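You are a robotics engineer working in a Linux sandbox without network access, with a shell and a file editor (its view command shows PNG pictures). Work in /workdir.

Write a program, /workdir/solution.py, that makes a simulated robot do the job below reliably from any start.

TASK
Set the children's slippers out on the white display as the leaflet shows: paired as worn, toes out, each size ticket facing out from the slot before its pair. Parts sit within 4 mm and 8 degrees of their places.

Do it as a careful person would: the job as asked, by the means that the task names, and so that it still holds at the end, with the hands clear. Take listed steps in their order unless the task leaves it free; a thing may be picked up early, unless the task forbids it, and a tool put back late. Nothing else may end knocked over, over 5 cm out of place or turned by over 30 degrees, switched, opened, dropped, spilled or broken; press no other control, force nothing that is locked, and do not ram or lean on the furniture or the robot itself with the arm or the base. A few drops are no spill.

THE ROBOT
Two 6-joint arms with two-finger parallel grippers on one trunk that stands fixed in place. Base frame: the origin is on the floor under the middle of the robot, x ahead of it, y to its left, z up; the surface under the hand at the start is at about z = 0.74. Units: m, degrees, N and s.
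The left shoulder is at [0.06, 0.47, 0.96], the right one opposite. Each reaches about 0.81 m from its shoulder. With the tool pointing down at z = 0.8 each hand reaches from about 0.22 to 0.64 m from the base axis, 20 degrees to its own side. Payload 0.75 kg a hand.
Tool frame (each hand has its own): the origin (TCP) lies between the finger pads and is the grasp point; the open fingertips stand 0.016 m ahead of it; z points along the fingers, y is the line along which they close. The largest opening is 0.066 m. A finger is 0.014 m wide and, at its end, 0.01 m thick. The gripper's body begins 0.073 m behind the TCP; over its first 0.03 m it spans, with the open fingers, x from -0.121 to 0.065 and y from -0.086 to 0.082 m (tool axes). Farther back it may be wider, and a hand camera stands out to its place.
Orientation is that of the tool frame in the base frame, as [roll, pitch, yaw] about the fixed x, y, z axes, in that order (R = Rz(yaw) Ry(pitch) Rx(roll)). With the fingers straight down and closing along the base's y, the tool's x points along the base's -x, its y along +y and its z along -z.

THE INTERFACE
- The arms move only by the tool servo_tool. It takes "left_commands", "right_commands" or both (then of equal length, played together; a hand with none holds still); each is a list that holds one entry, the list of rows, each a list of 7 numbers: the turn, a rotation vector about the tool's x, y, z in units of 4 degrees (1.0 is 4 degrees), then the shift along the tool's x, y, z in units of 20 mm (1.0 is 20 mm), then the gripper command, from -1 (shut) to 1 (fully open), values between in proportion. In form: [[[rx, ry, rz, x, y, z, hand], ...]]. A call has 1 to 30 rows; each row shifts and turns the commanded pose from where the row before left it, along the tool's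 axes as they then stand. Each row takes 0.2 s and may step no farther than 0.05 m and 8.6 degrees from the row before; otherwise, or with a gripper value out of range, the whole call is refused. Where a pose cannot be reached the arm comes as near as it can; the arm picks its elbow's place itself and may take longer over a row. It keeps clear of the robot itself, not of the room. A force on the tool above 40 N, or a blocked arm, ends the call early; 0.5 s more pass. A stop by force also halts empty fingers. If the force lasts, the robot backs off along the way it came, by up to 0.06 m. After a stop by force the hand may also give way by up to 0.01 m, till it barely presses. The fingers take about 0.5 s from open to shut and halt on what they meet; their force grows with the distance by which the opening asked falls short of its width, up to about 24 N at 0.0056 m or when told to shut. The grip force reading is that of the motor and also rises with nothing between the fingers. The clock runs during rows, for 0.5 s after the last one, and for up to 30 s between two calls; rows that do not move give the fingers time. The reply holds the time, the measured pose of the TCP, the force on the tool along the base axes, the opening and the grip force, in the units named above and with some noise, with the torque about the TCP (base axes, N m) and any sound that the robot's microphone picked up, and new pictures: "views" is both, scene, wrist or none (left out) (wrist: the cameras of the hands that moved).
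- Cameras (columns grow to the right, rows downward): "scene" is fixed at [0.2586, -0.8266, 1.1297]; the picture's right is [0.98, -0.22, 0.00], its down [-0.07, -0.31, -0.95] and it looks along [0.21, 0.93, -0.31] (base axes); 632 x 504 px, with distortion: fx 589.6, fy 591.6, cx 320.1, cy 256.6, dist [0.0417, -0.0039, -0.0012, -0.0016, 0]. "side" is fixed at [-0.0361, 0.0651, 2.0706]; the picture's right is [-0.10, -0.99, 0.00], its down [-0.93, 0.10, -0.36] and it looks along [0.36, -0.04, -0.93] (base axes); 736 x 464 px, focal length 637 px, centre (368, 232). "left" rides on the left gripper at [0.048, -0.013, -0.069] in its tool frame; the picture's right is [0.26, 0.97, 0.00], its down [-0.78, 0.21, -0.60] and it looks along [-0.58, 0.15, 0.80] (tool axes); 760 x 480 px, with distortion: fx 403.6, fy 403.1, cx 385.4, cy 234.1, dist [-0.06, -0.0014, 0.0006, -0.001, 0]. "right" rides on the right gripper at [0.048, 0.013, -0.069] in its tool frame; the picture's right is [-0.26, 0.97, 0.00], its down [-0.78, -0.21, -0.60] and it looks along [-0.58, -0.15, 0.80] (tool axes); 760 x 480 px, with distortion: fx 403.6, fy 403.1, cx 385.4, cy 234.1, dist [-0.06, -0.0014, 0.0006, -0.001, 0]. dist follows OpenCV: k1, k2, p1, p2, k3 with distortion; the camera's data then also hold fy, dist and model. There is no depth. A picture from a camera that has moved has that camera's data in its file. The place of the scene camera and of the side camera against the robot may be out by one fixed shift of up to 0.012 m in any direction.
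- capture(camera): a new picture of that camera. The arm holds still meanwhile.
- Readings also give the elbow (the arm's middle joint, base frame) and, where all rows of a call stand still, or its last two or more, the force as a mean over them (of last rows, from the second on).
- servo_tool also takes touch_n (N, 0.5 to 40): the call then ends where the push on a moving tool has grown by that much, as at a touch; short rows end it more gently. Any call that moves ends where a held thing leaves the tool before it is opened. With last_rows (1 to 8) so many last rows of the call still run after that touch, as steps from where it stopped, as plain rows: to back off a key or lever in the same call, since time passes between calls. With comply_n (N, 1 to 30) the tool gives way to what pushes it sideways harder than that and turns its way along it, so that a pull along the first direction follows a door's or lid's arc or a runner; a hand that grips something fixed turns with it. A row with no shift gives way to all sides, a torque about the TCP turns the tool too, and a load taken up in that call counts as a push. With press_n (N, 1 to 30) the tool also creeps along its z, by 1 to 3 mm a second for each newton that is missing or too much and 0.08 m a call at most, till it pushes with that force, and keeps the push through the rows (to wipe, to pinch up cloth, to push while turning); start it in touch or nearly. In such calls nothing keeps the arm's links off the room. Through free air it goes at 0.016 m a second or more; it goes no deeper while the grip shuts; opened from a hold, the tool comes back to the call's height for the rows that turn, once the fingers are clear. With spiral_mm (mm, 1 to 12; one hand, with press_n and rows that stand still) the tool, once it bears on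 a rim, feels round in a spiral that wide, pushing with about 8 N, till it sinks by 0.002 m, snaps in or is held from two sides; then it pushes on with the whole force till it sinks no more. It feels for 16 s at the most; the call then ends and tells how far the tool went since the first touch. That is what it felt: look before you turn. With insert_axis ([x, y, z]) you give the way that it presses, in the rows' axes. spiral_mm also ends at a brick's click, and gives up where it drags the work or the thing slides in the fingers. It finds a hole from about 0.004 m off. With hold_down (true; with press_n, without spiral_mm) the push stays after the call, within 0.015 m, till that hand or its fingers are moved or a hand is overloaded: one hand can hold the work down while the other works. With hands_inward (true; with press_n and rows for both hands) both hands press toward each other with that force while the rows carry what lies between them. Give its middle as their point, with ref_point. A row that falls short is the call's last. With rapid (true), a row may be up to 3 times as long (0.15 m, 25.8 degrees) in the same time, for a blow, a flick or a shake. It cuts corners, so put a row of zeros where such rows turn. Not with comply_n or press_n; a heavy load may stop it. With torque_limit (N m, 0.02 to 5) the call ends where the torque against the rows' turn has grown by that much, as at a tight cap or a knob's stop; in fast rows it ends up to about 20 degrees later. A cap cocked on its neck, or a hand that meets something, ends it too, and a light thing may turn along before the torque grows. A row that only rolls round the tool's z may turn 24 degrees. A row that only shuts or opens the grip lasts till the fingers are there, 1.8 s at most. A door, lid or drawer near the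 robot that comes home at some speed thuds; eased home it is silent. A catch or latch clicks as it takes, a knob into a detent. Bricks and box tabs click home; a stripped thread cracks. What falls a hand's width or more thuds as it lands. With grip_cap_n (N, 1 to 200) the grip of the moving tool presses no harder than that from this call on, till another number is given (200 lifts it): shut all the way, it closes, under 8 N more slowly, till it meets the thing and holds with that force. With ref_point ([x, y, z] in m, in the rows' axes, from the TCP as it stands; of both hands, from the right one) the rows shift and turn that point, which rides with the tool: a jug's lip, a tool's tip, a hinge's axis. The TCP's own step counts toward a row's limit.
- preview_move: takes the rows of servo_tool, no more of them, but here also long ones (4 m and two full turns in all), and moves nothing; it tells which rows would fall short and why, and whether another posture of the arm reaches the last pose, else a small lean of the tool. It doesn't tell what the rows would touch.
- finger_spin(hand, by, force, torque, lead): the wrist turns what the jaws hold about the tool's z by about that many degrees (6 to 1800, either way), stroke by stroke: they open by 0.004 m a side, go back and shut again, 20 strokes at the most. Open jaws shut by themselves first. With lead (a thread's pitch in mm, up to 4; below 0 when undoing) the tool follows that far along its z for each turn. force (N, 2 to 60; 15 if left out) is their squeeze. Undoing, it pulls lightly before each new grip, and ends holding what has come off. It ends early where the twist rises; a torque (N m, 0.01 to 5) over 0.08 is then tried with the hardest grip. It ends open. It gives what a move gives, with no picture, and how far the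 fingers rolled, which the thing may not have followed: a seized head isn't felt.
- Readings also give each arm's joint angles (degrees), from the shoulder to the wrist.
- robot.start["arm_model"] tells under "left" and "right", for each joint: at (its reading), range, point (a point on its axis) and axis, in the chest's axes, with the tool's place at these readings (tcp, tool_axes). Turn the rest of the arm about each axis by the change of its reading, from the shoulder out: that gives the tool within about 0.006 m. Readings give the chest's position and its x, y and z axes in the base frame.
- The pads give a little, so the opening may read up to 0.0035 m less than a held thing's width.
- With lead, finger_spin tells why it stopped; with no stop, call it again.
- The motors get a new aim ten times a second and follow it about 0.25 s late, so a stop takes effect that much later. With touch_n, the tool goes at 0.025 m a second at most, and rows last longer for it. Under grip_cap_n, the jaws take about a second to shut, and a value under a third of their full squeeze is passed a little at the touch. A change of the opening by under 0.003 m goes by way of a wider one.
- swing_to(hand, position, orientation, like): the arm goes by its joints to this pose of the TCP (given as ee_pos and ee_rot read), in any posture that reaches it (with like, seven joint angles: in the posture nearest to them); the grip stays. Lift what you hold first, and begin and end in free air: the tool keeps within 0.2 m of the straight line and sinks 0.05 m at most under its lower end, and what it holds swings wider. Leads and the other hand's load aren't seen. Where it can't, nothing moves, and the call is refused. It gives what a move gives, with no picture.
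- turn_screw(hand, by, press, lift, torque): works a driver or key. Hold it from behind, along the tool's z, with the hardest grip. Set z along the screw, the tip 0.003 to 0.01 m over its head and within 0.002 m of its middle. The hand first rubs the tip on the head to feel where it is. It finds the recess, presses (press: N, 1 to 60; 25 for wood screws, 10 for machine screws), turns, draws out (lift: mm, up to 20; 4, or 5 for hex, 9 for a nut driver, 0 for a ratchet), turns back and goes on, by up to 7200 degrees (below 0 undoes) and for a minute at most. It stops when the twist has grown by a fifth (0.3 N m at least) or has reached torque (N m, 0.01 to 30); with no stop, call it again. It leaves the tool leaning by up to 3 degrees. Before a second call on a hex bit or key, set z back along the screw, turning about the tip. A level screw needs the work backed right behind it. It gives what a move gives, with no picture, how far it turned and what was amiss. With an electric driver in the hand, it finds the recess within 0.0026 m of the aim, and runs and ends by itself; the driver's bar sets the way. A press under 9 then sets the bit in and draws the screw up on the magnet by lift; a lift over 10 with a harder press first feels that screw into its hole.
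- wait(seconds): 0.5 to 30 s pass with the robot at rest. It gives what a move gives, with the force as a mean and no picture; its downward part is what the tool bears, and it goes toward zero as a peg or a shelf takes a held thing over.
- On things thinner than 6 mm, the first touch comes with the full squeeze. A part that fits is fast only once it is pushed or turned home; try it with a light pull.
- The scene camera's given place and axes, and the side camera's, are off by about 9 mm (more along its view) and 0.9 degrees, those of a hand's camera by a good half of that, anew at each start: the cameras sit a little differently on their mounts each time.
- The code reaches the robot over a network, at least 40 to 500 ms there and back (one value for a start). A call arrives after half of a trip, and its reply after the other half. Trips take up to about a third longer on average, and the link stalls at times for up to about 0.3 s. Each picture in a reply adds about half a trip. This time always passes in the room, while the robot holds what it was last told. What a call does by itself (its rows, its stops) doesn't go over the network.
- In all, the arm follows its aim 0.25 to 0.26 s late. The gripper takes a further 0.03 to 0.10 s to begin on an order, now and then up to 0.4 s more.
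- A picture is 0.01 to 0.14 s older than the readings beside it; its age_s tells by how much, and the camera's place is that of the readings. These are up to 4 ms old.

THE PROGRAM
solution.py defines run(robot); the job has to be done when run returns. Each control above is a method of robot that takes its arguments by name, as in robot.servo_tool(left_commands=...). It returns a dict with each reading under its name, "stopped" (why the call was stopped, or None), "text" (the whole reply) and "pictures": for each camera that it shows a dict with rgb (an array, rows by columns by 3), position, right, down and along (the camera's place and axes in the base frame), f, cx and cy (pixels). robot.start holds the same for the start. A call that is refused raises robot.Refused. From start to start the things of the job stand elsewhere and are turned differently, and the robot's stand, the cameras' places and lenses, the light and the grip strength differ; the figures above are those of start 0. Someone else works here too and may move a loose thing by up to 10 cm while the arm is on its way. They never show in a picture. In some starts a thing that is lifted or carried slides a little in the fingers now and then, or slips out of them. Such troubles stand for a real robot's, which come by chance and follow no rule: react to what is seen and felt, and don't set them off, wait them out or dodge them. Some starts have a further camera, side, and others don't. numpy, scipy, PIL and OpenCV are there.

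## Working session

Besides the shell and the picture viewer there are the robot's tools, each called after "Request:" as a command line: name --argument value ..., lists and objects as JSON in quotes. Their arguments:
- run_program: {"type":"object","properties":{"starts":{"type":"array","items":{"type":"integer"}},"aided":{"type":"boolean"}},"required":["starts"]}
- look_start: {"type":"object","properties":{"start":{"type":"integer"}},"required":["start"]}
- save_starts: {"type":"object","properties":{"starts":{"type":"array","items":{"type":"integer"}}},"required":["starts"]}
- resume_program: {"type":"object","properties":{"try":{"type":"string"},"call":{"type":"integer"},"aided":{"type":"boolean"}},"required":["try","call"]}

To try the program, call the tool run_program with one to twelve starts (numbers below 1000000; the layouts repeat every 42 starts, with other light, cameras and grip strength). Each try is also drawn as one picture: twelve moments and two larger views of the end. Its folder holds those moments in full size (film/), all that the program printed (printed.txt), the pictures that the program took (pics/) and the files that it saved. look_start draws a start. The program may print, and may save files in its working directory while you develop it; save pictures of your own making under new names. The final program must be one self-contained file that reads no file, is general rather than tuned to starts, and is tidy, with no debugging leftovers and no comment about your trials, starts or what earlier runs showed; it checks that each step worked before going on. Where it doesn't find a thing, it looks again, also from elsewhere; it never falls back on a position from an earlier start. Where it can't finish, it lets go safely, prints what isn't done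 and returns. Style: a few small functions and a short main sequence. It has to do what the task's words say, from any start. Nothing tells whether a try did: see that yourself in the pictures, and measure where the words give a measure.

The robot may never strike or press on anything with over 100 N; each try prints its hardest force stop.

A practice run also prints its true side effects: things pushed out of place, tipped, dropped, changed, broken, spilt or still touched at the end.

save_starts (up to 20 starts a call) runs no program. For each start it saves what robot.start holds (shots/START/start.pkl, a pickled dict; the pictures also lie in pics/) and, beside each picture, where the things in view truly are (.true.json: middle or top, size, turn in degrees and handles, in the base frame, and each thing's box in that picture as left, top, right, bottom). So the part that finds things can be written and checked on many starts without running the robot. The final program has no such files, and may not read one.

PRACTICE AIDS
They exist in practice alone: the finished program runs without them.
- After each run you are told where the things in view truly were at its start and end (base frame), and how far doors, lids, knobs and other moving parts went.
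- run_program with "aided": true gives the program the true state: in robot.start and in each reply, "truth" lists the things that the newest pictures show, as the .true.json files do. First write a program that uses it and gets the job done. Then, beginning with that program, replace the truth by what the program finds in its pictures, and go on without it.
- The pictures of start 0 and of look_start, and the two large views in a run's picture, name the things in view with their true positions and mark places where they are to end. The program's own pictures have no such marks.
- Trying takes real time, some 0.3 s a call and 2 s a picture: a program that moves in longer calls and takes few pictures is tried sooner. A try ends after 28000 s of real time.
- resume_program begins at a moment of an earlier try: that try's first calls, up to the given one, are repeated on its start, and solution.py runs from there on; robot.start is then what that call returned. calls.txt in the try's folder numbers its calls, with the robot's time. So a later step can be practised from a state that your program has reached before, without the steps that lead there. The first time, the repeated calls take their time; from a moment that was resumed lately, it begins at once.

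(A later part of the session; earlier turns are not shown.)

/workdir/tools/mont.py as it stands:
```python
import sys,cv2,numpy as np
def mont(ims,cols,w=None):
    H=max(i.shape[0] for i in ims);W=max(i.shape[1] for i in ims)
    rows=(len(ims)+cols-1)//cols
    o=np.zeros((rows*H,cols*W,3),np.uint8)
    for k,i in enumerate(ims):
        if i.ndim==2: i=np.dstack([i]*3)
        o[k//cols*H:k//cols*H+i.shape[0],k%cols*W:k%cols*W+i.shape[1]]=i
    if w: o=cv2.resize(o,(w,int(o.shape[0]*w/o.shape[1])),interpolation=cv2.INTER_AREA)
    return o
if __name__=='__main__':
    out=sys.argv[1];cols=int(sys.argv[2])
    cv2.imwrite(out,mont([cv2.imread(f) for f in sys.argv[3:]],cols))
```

View /workdir/v/a.png

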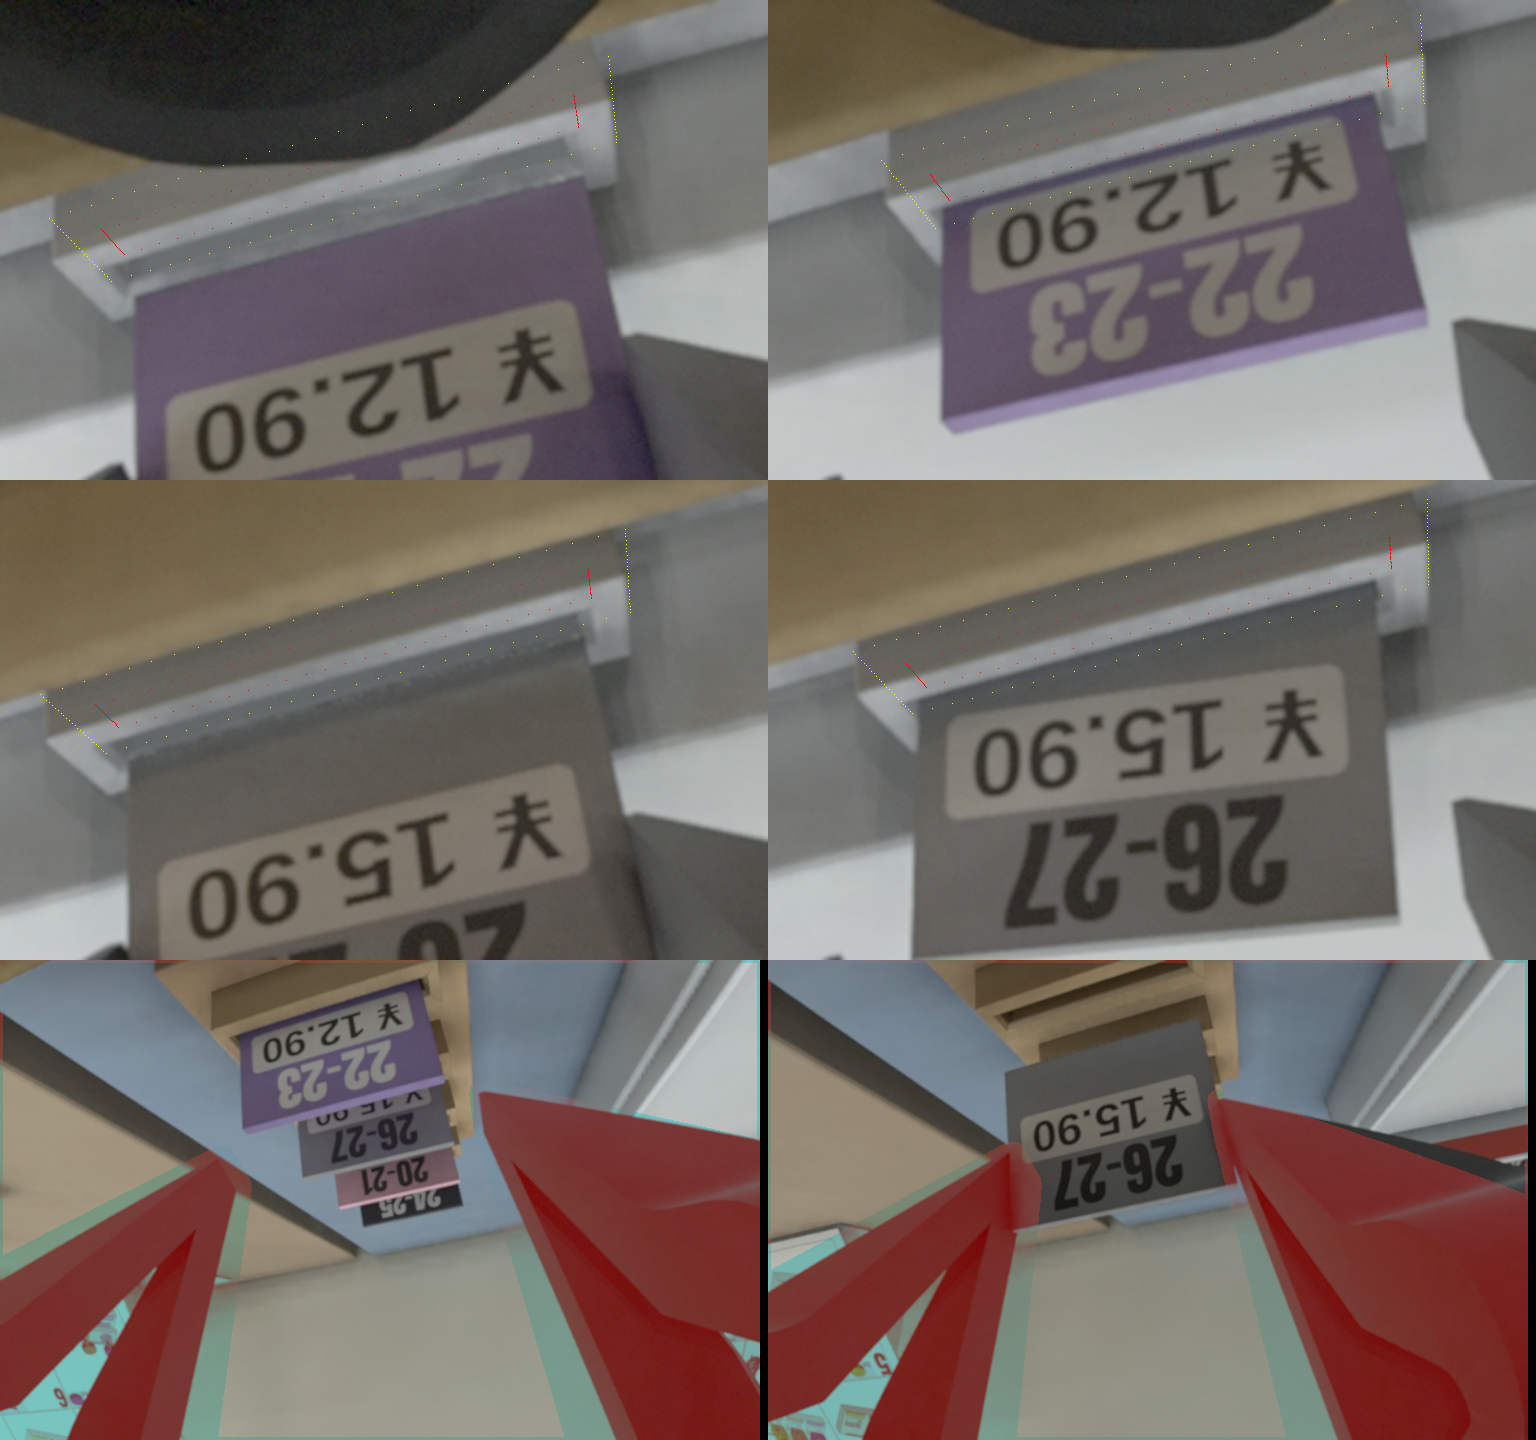

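```bash
cd /workdir; ls; ls src tools runs
```

```text
T007.npy
cal_007.pkl
dev0.py
disp.npy
hull.pkl
leaf.npy
leaf.pkl
lib0.py
lib1.py
mvs.pkl
pics
runs
sfm_007.pkl
shape.pkl
shots
solution.py
src
start0
tmp.txt
tools
true_007.pkl
v
runs:
004_start2
005_start0
006_start0
007_start0
008_start0
009_start0
010_start0
010_start7
011_start0
012_start0
013_start0
014_start0
015_start0
016_start0

src:
a_geometry.py
b_arm.py
c_vision.py
d_things.py
e_ways.py

tools:
cal.py
cam.py
dv.py
hull.py
kin.py
mont.py
mvs.py
ortho.py
sfm.py
shape.py
show.py
tr.py
```

```bash
cd /workdir; cat src/a_geometry.py src/b_arm.py
```

```text
"""Sets the children's slippers and their size tickets out on the display.

Lengths are in metres and angles in radians, save in the tables marked mm.
"""
import itertools
from collections import namedtuple

import cv2
import numpy as np
from numpy.linalg import inv, norm
from scipy.interpolate import PchipInterpolator
from scipy.spatial.transform import Rotation

MM, DEG = 1e-3, np.pi / 180
UP = np.array([0.0, 0.0, 1.0])
TABLE_Z = 0.74


class Trouble(Exception):
    """A step did not work out."""


# ---------------------------------------------------------------- geometry

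def pose(place=(0, 0, 0), axes=np.eye(3)):
    matrix = np.eye(4)
    matrix[:3, :3], matrix[:3, 3] = axes, place
    return matrix


def turn(axis, angle):
    """Rotation about the x (0), y (1) or z (2) axis."""
    i, j = (axis + 1) % 3, (axis + 2) % 3
    matrix = np.eye(3)
    matrix[i, i] = matrix[j, j] = np.cos(angle)
    matrix[j, i], matrix[i, j] = np.sin(angle), -np.sin(angle)
    return matrix


def apply(frame, points):
    return np.asarray(points) @ frame[:3, :3].T + frame[:3, 3]


def unit(vectors):
    return vectors / (norm(vectors, axis=-1, keepdims=True) + 1e-12)


def heading(frame):
    return np.arctan2(frame[1, 0], frame[0, 0])


def offset(start, end):
    """Shift and rotation vector, in base axes, that lead from one pose to another."""
    rotation = Rotation.from_matrix(end[:3, :3] @ start[:3, :3].T)
    return np.r_[end[:3, 3] - start[:3, 3], rotation.as_rotvec()]


def moved(frame, step):
    """The pose after a shift in base axes, and a rotation vector if one follows."""
    rotation = Rotation.from_rotvec(step[3:]).as_matrix() if len(step) > 3 else np.eye(3)
    return pose(frame[:3, 3] + step[:3], rotation @ frame[:3, :3])


def between(start, end, step=0.02, angle=6 * DEG):
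    """Poses along the straight way, the start left out."""
    way = offset(start, end)
    count = int(max(norm(way[:3]) / step, norm(way[3:]) / angle)) + 1
    return [moved(start, way * (i + 1) / count) for i in range(count)]


def grid(*axes):
    return np.stack(np.meshgrid(*axes, indexing="ij"), -1).reshape(-1, len(axes))


# ---------------------------------------------------------------- the arms

SIDES = {"left": 1, "right": -1}
UPPER_ARM, FOREARM, HAND = np.array([0.06, 0.0, 0.3]), 0.3, 0.2
JOINT_LOW = np.array([-120, -60, 24, -115, 12, -170]) * DEG
JOINT_HIGH = np.array([120, 68.5, 150, 115, 122, 170]) * DEG
FULL_OPENING, FINGERTIP = 0.066, 0.016
POINTING_DOWN = np.diag([-1.0, 1.0, -1.0])
LEAD_LIMIT = np.r_[0.012, 0.012, 0.025, np.full(3, 4 * DEG)]


def finger_half_width(z):
    return 0.005 + 0.31 * (FINGERTIP - z)


def finger_points(opening):
    """Points on each of the two fingers, in the tool frame."""
    z, across, out = grid(np.r_[16:-20:-4, -22:-60:-8] * MM, np.linspace(-1, 1, 5), [0, 1]).T
    y = opening / 2 + out * (0.002 + 0.38 * (FINGERTIP - z)) * (1 - 0.5 * np.abs(across))
    return [np.c_[across * finger_half_width(z), side * y, z] for side in (1, -1)]


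BODY = np.vstack([grid(np.linspace(-28, 28, 5), np.linspace(-82, 82, 13), [-74, -108]),
                  grid(np.linspace(32, 68, 4), np.linspace(-30, 30, 6), [-62, -88]),
                  grid(np.linspace(-121, -60, 5), np.linspace(-35, 35, 6), [-90, -140])]) * MM


def gripper_points(opening):
    return np.vstack(finger_points(opening) + [BODY])


def camera_frame(picture):
    left, _, right = np.linalg.svd(np.c_[picture["right"], picture["down"], picture["along"]])
    return pose(picture["position"], left @ right)


class Arm:
    """One arm. Poses are true ones: the calibrated error of its readings is taken out."""

    def __init__(self, robot, side):
        self.robot, self.side, self.reply = robot, side, robot.start
        self.shoulder = np.array([0.06, 0.47 * SIDES[side], 0.96])
        self.errors = np.zeros(12)  # of the six joint readings, then of the camera's mount
        self.aim, self.lead, self.opening = self.reading(), np.zeros(6), FULL_OPENING
        self.lens_mount = inv(self.aim) @ camera_frame(robot.start["pictures"][side])

    def forward(self, q):
        waist = turn(2, q[0])
        forearm = waist @ turn(1, q[1] + q[2])
        axes = forearm @ turn(2, q[3]) @ turn(1, q[4]) @ turn(2, q[5])
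        wrist = self.shoulder + waist @ turn(1, q[1]) @ UPPER_ARM + FOREARM * forearm[:, 2]
        return pose(wrist + HAND * axes[:, 2], axes)

    def inverse(self, tool):
        """Joint angles for a pose; where it is out of reach, the elbow comes out straight."""
        wrist = tool[:3, 3] - HAND * tool[:3, 2] - self.shoulder
        upper, kink = norm(UPPER_ARM), np.arctan2(UPPER_ARM[0], UPPER_ARM[2])
        bend = np.arccos(np.clip((wrist @ wrist - upper ** 2 - FOREARM ** 2) / (2 * upper * FOREARM), -1, 1))
        waist = np.arctan2(wrist[1], wrist[0])
        lift = (np.arctan2(norm(wrist[:2]), wrist[2])
                - np.arctan2(FOREARM * np.sin(bend), upper + FOREARM * np.cos(bend)))
        rest = (turn(2, waist) @ turn(1, lift + bend)).T @ tool[:3, :3]
        return np.array([waist, lift - kink, bend + kink, np.arctan2(rest[1, 2], rest[0, 2]),
                         np.arccos(np.clip(rest[2, 2], -1, 1)), np.arctan2(rest[2, 1], -rest[2, 0])])

    def reaches(self, tool):
        q = self.inverse(tool) - self.errors[:6]
        return bool(np.all(q > JOINT_LOW) and np.all(q < JOINT_HIGH))

    def sweep(self, start, end):
        """Poses along the way that turns all joints evenly, the start left out."""
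        first, last = self.inverse(start), self.inverse(end)
        count = int(np.abs(last - first).max() / (3.5 * DEG)) + 1
        return [self.forward(q) for q in np.linspace(first, last, count + 1)[1:]]

    def read(self, name):
        return self.reply[f"{self.side}_{name}"]

    def reading(self):
        return pose(self.read("ee_pos"), Rotation.from_euler("xyz", self.read("ee_rot"), degrees=True).as_matrix())

    def joints(self):
        signs = np.where([1, 0, 0, 1, 0, 1], -SIDES[self.side], 1)
        return np.delete(self.read("joint angles"), 2) * DEG * signs

    def correction(self, q, errors):
        return self.forward(q + errors[:6]) @ inv(self.forward(q))

    @property
    def tool(self):
        return self.correction(self.joints(), self.errors) @ self.reading()

    def camera(self, q, given, errors):
        """The true pose of the hand camera, from the one that came with its picture."""
        return self.correction(q, errors) @ given @ moved(np.eye(4), errors[6:])

    def follow(self, tools, rest=0, **options):
        """Moves through these poses. Tells whether it got through without a stop."""
        rows, grip = [], self.opening / FULL_OPENING * 2 - 1
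        for tool in tools:
            q = self.inverse(tool)
            goal = moved(inv(self.correction(q - self.errors[:6], self.errors)) @ tool, self.lead)
            for aim in between(self.aim, goal, 0.04, 8 * DEG):
                step = offset(np.eye(4), inv(self.aim) @ aim)
                rows.append([*(step[3:] / (4 * DEG)).tolist(), *(step[:3] / 0.02).tolist(), grip])
                self.aim = aim
        rows += [[0.0] * 6 + [grip]] * rest
        for first in range(0, len(rows), 30):
            self.reply = self.robot.servo_tool(**{f"{self.side}_commands": [rows[first:first + 30]]}, **options)
            if self.reply["stopped"]:
                self.aim, self.lead = self.reading(), np.zeros(6)
                return False
        return True

    def go(self, tools, **options):
        if not self.follow(tools, **options):
            raise Trouble(f"the {self.side} arm was stopped: {self.reply['stopped']}")

    def settle(self, tool, within=(1.5, 1.0, 1.5), tries=5):
        """Leads the soft joints on till the tool is this many mm from the pose."""
        for _ in range(tries):
            error = offset(self.tool, tool)
            if np.all(np.abs(error[:3]) < np.array(within) * MM) and norm(error[3:]) < 1.2 * DEG:
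                return True
            self.lead = np.clip(self.lead + error * [1, 1, 1, 0.8, 0.8, 0.8], -LEAD_LIMIT, LEAD_LIMIT)
            self.go([tool])
        return bool(np.all(np.abs(offset(self.tool, tool)[:3]) < np.array(within) * MM))

    def grip(self, opening, **options):
        self.opening = float(np.clip(opening, 0, FULL_OPENING))
        self.follow([], rest=2, **options)
        return self.read("grip_width")

    def picture(self):
        picture = self.robot.capture(camera=self.side)["pictures"][self.side]
        return picture, camera_frame(picture)
```

```bash
cd /workdir; cat src/c_vision.py src/d_things.py src/e_ways.py
```

```text
# ---------------------------------------------------------------- pictures

class View:
    """A hand camera's picture with the place it was taken from."""

    def __init__(self, picture, frame, fingers=()):
        self.rgb, self.frame = np.asarray(picture["rgb"], np.uint8), frame
        self.lens = np.array([[picture["f"], 0, picture["cx"]],
                              [0, picture.get("fy", picture["f"]), picture["cy"]], [0, 0, 1.0]])
        self.dist = np.array(picture.get("dist", np.zeros(5)), float)
        self.shade = cv2.GaussianBlur(np.log(self.rgb.astype(np.float32) + 15), (0, 0), 0.8)
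        self.free = np.zeros(self.rgb.shape[:2], np.uint8)
        self.free[3:-3, 3:-3] = 1
        for points in fingers:
            self.hide(points)

    @property
    def eye(self):
        return self.frame[:3, 3]

    def hide(self, points, margin=9):
        """Takes the outline round these points out of the picture."""
        pixels = self.project(points, limit=3.0)
        pixels = pixels[pixels[:, 0] > -9000].astype(np.int32)
        if len(pixels) > 2:
            hull = cv2.convexHull(pixels)
            cv2.fillConvexPoly(self.free, hull, 0)
            cv2.polylines(self.free, [hull], True, 0, 2 * margin)

    def project(self, points, limit=1.3):
        local = (points - self.eye) @ self.frame[:3, :3]
        x, y = np.moveaxis(local[..., :2] / np.maximum(local[..., 2:], 1e-6), -1, 0)
        k1, k2, p1, p2, _ = self.dist
        square = np.minimum(x * x + y * y, 1.7)
        scale = 1 + k1 * square + k2 * square ** 2
        plane = np.stack([x * scale + 2 * p1 * x * y + p2 * (square + 2 * x * x),
                          y * scale + p1 * (square + 2 * y * y) + 2 * p2 * x * y], -1)
        pixels = plane * np.diag(self.lens)[:2] + self.lens[:2, 2]
        return np.where((np.hypot(x, y) < limit)[..., None], pixels, -9999).astype(np.float32)

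    def sample(self, points):
        """Log colours at a table of points, and which of them are in sight."""
        pixels = self.project(points)
        return (cv2.remap(self.shade, pixels, None, cv2.INTER_LINEAR),
                cv2.remap(self.free, pixels, None, cv2.INTER_NEAREST) > 0)

    def slopes(self, pixels):
        return cv2.undistortPoints(np.reshape(pixels, (-1, 1, 2)).astype(float), self.lens, self.dist)[:, 0]

    def rays(self, pixels):
        slopes = self.slopes(pixels)
        return unit(np.c_[slopes, np.ones(len(slopes))] @ self.frame[:3, :3].T)


def find_edges(view, points, normals, reach):
    """How far along its normal an edge lies from each point, and how sure that is."""
    pixel = norm(points - view.eye, axis=1) / view.lens[0, 0]
    span = np.maximum(reach, 2.5 * pixel)[:, None]
    steps = np.linspace(-1, 1, 31) * span
    shade, seen = view.sample(points[:, None] + steps[..., None] * normals[:, None])
    slope = norm(np.gradient(shade, axis=1), axis=2) * pixel[:, None] / (span / 15)
    peaks = (slope[:, 1:-1] >= slope[:, :-2]) & (slope[:, 1:-1] > slope[:, 2:])
    rated = peaks * np.minimum(slope[:, 1:-1], 0.3) * np.exp(-np.linspace(-1.2, 1.2, 29) ** 2)
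    rows, best = np.arange(len(points)), rated.argmax(1) + 1
    before, peak, after = (slope[rows, best + i] for i in (-1, 0, 1))
    fraction = np.clip((after - before) / (4 * peak - 2 * before - 2 * after + 1e-9), -0.5, 0.5)
    sure = np.clip(peak / 0.08 - 0.25, 0, 1) * peaks.any(1)
    return steps[rows, best] + fraction * span[:, 0] / 15, sure, seen.all(1), pixel


class Loft:
    """A smooth body, given as rings of points; its edges are its outline as seen."""

    def __init__(self, rings):
        self.points = rings
        around = np.roll(rings, -1, 1) - np.roll(rings, 1, 1)
        self.normals = unit(np.cross(around, np.gradient(rings, axis=0)))

    def edges(self, eye):
        facing = np.sum(unit(eye - self.points) * self.normals, -1)
        both, found = np.dstack([self.points, self.normals, facing]), []
        for one, other in ((both[1:], both[:-1]), (both, np.roll(both, 1, 1))):
            crossing = one[..., 6] * other[..., 6] < 0
            one, other = one[crossing], other[crossing]
            found.append(one + (other - one) * one[:, 6:] / (one[:, 6:] - other[:, 6:]))
        found = np.vstack(found)
        return found[:, :3], unit(found[:, 3:6])


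# ---------------------------------------------------------------- the things

# Shape of a right slipper in mm, toe along x: length, sole height, squareness of the
# section at heel and vamp, then half widths and heights at the stations below.
Kind = namedtuple("Kind", "length sole square widths heights")
WIDTH_STATIONS = [-1, -0.7, -0.35, 0, 0.35, 0.7, 1]
HEIGHT_STATIONS = [-1, -0.75, -0.4, -0.24, -0.12, 0.15, 0.5, 0.8, 1]
KINDS = {
    "pink": Kind(139, 10, (3.1, 2.7), (26.4, 27.3, 26.2, 26.8, 30.5, 33.5, 30.8),
                 (19, 18, 22.2, 32.4, 41.9, 38.8, 33.9, 33.5, 29)),
    "purple": Kind(150, 7, (3.0, 2.7), (29.4, 30.6, 28.0, 29.2, 33.5, 37.7, 34.1),
                   (51.4, 48.3, 43.5, 43.8, 47.4, 42.9, 39.9, 39.1, 35.3)),
    "black": Kind(161, 10, (3.1, 2.3), (30.4, 32.4, 28.3, 30.1, 34.6, 39.4, 36.2),
                  (55.7, 51.4, 45, 46.4, 50.3, 47, 43.8, 42.5, 39.3)),
    "grey": Kind(172, 12.5, (5.1, 2.7), (36.5, 36.1, 30.2, 32.0, 36.7, 39.8, 37.3),
                 (75.2, 66.3, 54.8, 55.3, 56.4, 53.4, 46, 44.4, 42)),
}
FEET = {"right": 1, "left": -1}


def slipper_rings(kind, foot, stations=45, around=28):
    along = -np.cos(np.linspace(0.03, np.pi - 0.03, stations))[:, None]
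    angle = (np.arange(around) + 0.5) * 2 * np.pi / around
    cos, sin = np.cos(angle), np.sin(angle)
    power = np.where(sin > 0, 2 / np.interp(along, [-0.3, 0], kind.square), 0.45)
    width = (1 - along ** 2) ** 0.42 * PchipInterpolator(WIDTH_STATIONS, kind.widths)(along)
    dome = (1 - along ** 2) ** 0.3 * (PchipInterpolator(HEIGHT_STATIONS, kind.heights)(along) - kind.sole)
    y = width * np.sign(cos) * np.abs(cos) ** power + FEET[foot] * 1.4 * np.maximum(along - 0.3, 0) ** 2
    z = kind.sole + np.where(sin > 0, dome, -kind.sole) * np.abs(sin) ** power
    return np.dstack([np.broadcast_to(along * kind.length / 2, y.shape), y, z]) * MM


def block(low, high):
    """Points on the top of a box given in mm."""
    return grid(*(np.linspace(a, b, int((b - a) / 2) + 2) for a, b in zip(low[:2], high[:2])), [high[2]]) * MM


# The display's frame: on the table under the middle of its front face, x to the back.
DECK_Z, SLOT_TOP, SLOT_FLOOR = 0.030, 0.018, 0.004
BAYS = {"pink": 237, "purple": 79, "black": -79, "grey": -237}
DIVIDERS = (-316, -158, 0, 158, 316)
LEAFLET = np.array([[x, y, min(280, 1.73 * (x - 200))] for x, y in grid(range(200, 400, 2), range(-280, 280, 2))]) * MM
DISPLAY_TOP = np.vstack([block((0, -317.5), (185, 317.5, 30)), block((185, -317.5), (190, 317.5, 59)), LEAFLET]
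                        + [block((0, y - 1.5), (185, y + 1.5, 38)) for y in DIVIDERS]
                        + [block((-12.4, y - 30), (0, y + 30, 18)) for y in BAYS.values()])
# The tray's frame: on the table under its middle, y along it.
TRAY_FLOOR, TRAY_HALF = 0.004, np.array([97.5, 400])
TRAY_TOP = np.vstack([block((x - 2, -400), (x + 2, 400, 26)) for x in (-95.5, 95.5)]
                     + [block((-97.5, y - 2), (97.5, y + 2, 26)) for y in (-398, 398)]
                     + [block((-97.5, -400), (97.5, 400, 4))])


class Relief:
    """A map of how high the things on the table stand."""
    CORNER, CELL, SHAPE = np.array([0.0, -0.9]), 0.0025, (440, 720)

    def __init__(self, clouds):
        heights = np.full(self.SHAPE, TABLE_Z, np.float32)
        for points in clouds:
            np.maximum.at(heights, self.cells(points), points[:, 2].astype(np.float32))
        self.tight = cv2.morphologyEx(heights, cv2.MORPH_CLOSE, np.ones((3, 3)))
        self.wide = cv2.dilate(heights, np.ones((7, 7)))

    def cells(self, points):
        return tuple(np.clip((points[:, :2] - self.CORNER) / self.CELL, 0, np.array(self.SHAPE) - 1).astype(int).T)

    def clearance(self, frame, points, wide=False):
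        points = apply(frame, points)
        return (points[:, 2] - (self.wide if wide else self.tight)[self.cells(points)]).min()


# ---------------------------------------------------------------- getting about

def raised(arm, tool, height):
    """The pose lifted, and drawn in toward the shoulder if the arm needs that."""
    inward = unit((arm.shoulder - tool[:3, 3]) * [1, 1, 0])
    options = [moved(tool, height * (UP + share * inward)) for share in (0, 0.15, 0.3, 0.6)]
    return next((option for option in options if arm.reaches(option)), None)


def find_way(arm, relief, start, end, points):
    """The lowest free way between two poses for the gripper and its load, or None."""
    needed = min(0.02, *(relief.clearance(tool, points, wide=True) - 0.002 for tool in (start, end)))
    for first, last in sorted(itertools.product((0, 0.03, 0.06, 0.11, 0.18), repeat=2), key=sum):
        up, over = raised(arm, start, first) if first else start, raised(arm, end, last) if last else end
        if up is None or over is None:
            continue
        middle = arm.sweep(up, over)
        if all(relief.clearance(tool, points, wide=True) >= needed for tool in middle):
            return (between(start, up) if first else []) + middle + (between(over, end) if last else [])
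    return None


def travel(arm, relief, goal, load=()):
    way = find_way(arm, relief, arm.tool, goal, np.vstack([gripper_points(arm.opening), *load]))
    if way is None:
        raise Trouble(f"no free way for the {arm.side} arm")
    arm.lead = np.zeros(6)
    arm.go(way)


def look(arm):
    picture, given = arm.picture()
    fingers = [apply(arm.tool, points) for points in finger_points(arm.read("grip_width"))]
    return View(picture, arm.camera(arm.joints(), given, arm.errors), fingers)


def aim_camera(arm, target, distance, slant, bearing, roll):
    """The tool pose that shows the target a little above the fingers.

    The camera stands off by slant toward bearing; roll is where its picture's foot points.
    """
    along = -turn(2, bearing) @ turn(1, slant) @ UP
    right = unit(np.cross(turn(2, roll)[:, 0], along))
    axes = np.c_[right, np.cross(along, right), along] @ turn(0, -8 * DEG)
    return pose(target - distance * along, axes) @ inv(arm.lens_mount)


def viewpoints(arm, relief, target, distance):
    """Tool poses that look down on the target, the steep and near ones first."""
    now, toward = arm.inverse(arm.tool), arm.shoulder - target
    found, points = [], gripper_points(FULL_OPENING)
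    for slant, roll in grid(np.arange(0, 50, 10) * DEG, np.arange(0, 360, 20) * DEG):
        tool = aim_camera(arm, target, distance, slant, np.arctan2(toward[1], toward[0]), roll)
        if arm.reaches(tool) and relief.clearance(tool, points, wide=True) > 0.03:
            found.append((6 * slant + np.abs(arm.inverse(tool) - now).max(), len(found), tool))
    return [tool for _, _, tool in sorted(found)]
```

```bash
cd /workdir; cat dev0.py; cat tools/dv.py; cat tools/cal.py; cat tools/tr.py; cat tools/show.py
```

```text
import pickle
T007=np.array([[0.99993,-0.01169,-0.00075,-0.0025],[0.01169,0.99993,0.00158,-0.00347],[0.00073,-0.00159,1.0,-0.00082],[0,0,0,1.]])
ERR0={'left':np.r_[np.radians([.79,-.14,.42,-.63,1.94,-1.03]),np.array([1.12,-6.02,-9.09])*MM,np.radians([-.78,-.01,-.09])],'right':np.r_[np.radians([.85,.18,-.4,-.81,-.16,2.33]),np.array([7.89,-1.82,2.79])*MM,np.radians([-.76,.12,.21])]}
DISP0=pose([.5082,.079,.7397],T007[:3,:3])
TRAY0=T007@pose([.387,0,.74])
LOG=[];TRUTH={}
class Spy:
    def __init__(s,robot): s.robot=robot;s.start=s.last=robot.start;s.Refused=robot.Refused;s.note(s.start);s.tag=''
    def note(s,r):
        for t in (r.get('truth') or []): TRUTH[t['name']]=t
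    def servo_tool(s,**k): s.last=s.robot.servo_tool(**k);return s.last
    def wait(s,**k): s.last=s.robot.wait(**k);return s.last
    def capture(s,**k):
        r=s.robot.capture(**k);s.note(r);LOG.append(dict(s.last,pictures=r['pictures'],truth=r.get('truth'),tag=s.tag));return r
def fmt(e): return np.round(np.r_[e[:3]*1e3,np.degrees(e[3:])],1).tolist()
def thing(kind,foot): return next(t for n,t in TRUTH.items() if kind in n and foot+'-foot' in n and 'small' in n)
def slip(kind,foot):
    t=thing(kind,foot);return T007@pose([*t['centre'][:2],t['foot_top_z'][0]],turn(2,np.radians(t['yaw']-90)))
def tell(t): return '%s yaw %s tilt %s z %s'%(t['centre'],t['yaw'],t['tilt'],t['foot_top_z'])
SK={(k,f):slipper_rings(KINDS[k],f,90,60).reshape(-1,3) for k in KINDS for f in FEET}
def world(skip=None): return Relief([apply(DISP0,DISPLAY_TOP),apply(TRAY0,TRAY_TOP)]+[apply(slip(*k),SK[k]) for k in SK if k!=skip])
def begin(robot):
    robot=Spy(robot);A={h:Arm(robot,h) for h in SIDES}
    for h,a in A.items(): a.errors=ERR0[h];a.go(a.sweep(a.tool,pose([.3,.52*SIDES[h],1.05],POINTING_DOWN)))
    robot.capture(camera='side');return robot,A
def save(): pickle.dump(LOG,open('log.pkl','wb'))
def holdat(x,z,pitch,lean): return pose([x*MM,0,.018],turn(0,lean*DEG))@pose([0,0,z*MM-.018],turn(2,np.pi)@turn(1,-pitch*DEG)@POINTING_DOWN)
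def tk(kind): return TRUTH[kind+' size ticket']
def ticket(kind):
    t=tk(kind);return T007@pose([*t['centre'][:2],t['centre'][2]],turn(2,np.radians(t['yaw']+90)))@pose([0,0,-.021])
def edgehold(p):
    return pose([0,0,.028],turn(1,-p*DEG)@POINTING_DOWN)@pose([-.005,0,-.016+.002])
import sys,glob,pickle,time;sys.path.insert(0,'/workdir/tools')
for f in sorted(glob.glob('/workdir/src/[a-y]_*.py')): exec(compile(open(f).read(),f,'exec'))
exec(open('/workdir/dev0.py').read())
from mont import mont
from tr import truth,start
def gam(im,g=.65): return (255*(im/255.)**g).astype(np.uint8)
def log(run): return pickle.load(open(glob.glob(f'/workdir/runs/{run}*/log.pkl')[0],'rb'))
class Fake:
    def __init__(s,st): s.start=st
    def capture(s,camera): return s.r
def replay(L,st=0,errors=ERR0):
    R=Fake(start(st));A={h:Arm(R,h) for h in SIDES};out=[]
    for r in L:
        h=next(iter(r['pictures']))
        if h not in A: out.append(None);continue
        a=A[h];a.errors=errors[h];a.reply=R.r=r;v=look(a);v.r=r;v.tool=a.tool;v.tag=r['tag'];v.side=h;out.append(v)
    return out
def dots(im,v,P,c=(0,255,255),s=1,o=(0,0)):
    for u in v.project(P): cv2.circle(im,tuple(int(x) for x in np.round((u-o+.5)*s-.5)),0,c,-1)
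np.set_printoptions(precision=2,suppress=True,linewidth=160)
from kin import *
def fit(V):
    W=[v for v in V if v['nin']>60]
    for v in V: v['q']=ik(v['cam'],rd(v['r'],v['cam']))
    def model(x,v):
        h=v['cam'];p=x[7:].reshape(2,-1)[int(h=='right')];return fk(h,v['q']+p[6:12])@CAM[h]@exp(p[:6])
    def gauge(x,T):
        T=T.copy();T[:3,3]=(T[:3,3]-[.5,0,.8])*(1+x[6])+[.5,0,.8];return exp(x[:6])@T
    pw=np.r_[np.zeros(7),np.tile([.3/.006]*3+[.3/.007]*3+[.3/.03]*6,2)]
    f=lambda x:np.r_[np.concatenate([dlog(model(x,v),gauge(x,v['T']))*[1e3,1e3,1e3,200,200,200] for v in W]),x*pw]
    x=least_squares(f,np.zeros(31),method='lm').x
    for v in V:
        v['Tk']=model(x,v);v['Tb']=gauge(x,v['T']) if v['nin']>60 else v['Tk'];v['mount']=CAM[v['cam']]@exp(x[7:].reshape(2,-1)[int(v['cam']=='right')][:6])
    return x,gauge
if __name__=='__main__':
    V,X=pickle.load(open(sys.argv[1],'rb'));x,g=fit(V);X=np.array([g(x,pose(p,np.eye(3)))[:3,3] for p in X])
    print(np.round(x[7:].reshape(2,-1)*([1e3]*3+[57.3]*9),2))
    pickle.dump((V,X),open(sys.argv[1].replace('sfm','cal'),'wb'))
import json,glob,pickle,numpy as np
def truth(s):
    T={}
    for f in glob.glob(f'/workdir/shots/{s}/pics/*.true.json'):
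        for t in json.load(open(f))['things']: T[t['name']]=t
    return T
def start(s): return pickle.load(open(f'/workdir/shots/{s}/start.pkl','rb'))
import sys,pickle,cv2,glob;sys.path.insert(0,'/workdir/tools')
from mont import mont
from ortho import gam
L=pickle.load(open(glob.glob(f'/workdir/runs/{sys.argv[1]}*/log.pkl')[0],'rb'))
ims=[cv2.putText(gam(p['rgb'][...,::-1]).copy(),'%d %s'%(i,r['tag']),(5,470),0,.9,(0,255,255),2) for i,r in enumerate(L) for p in r['pictures'].values()]
sel=eval(sys.argv[2]);cv2.imwrite('/workdir/v/a.png',mont([ims[i] for i in sel],int(sys.argv[3]),1520))
```

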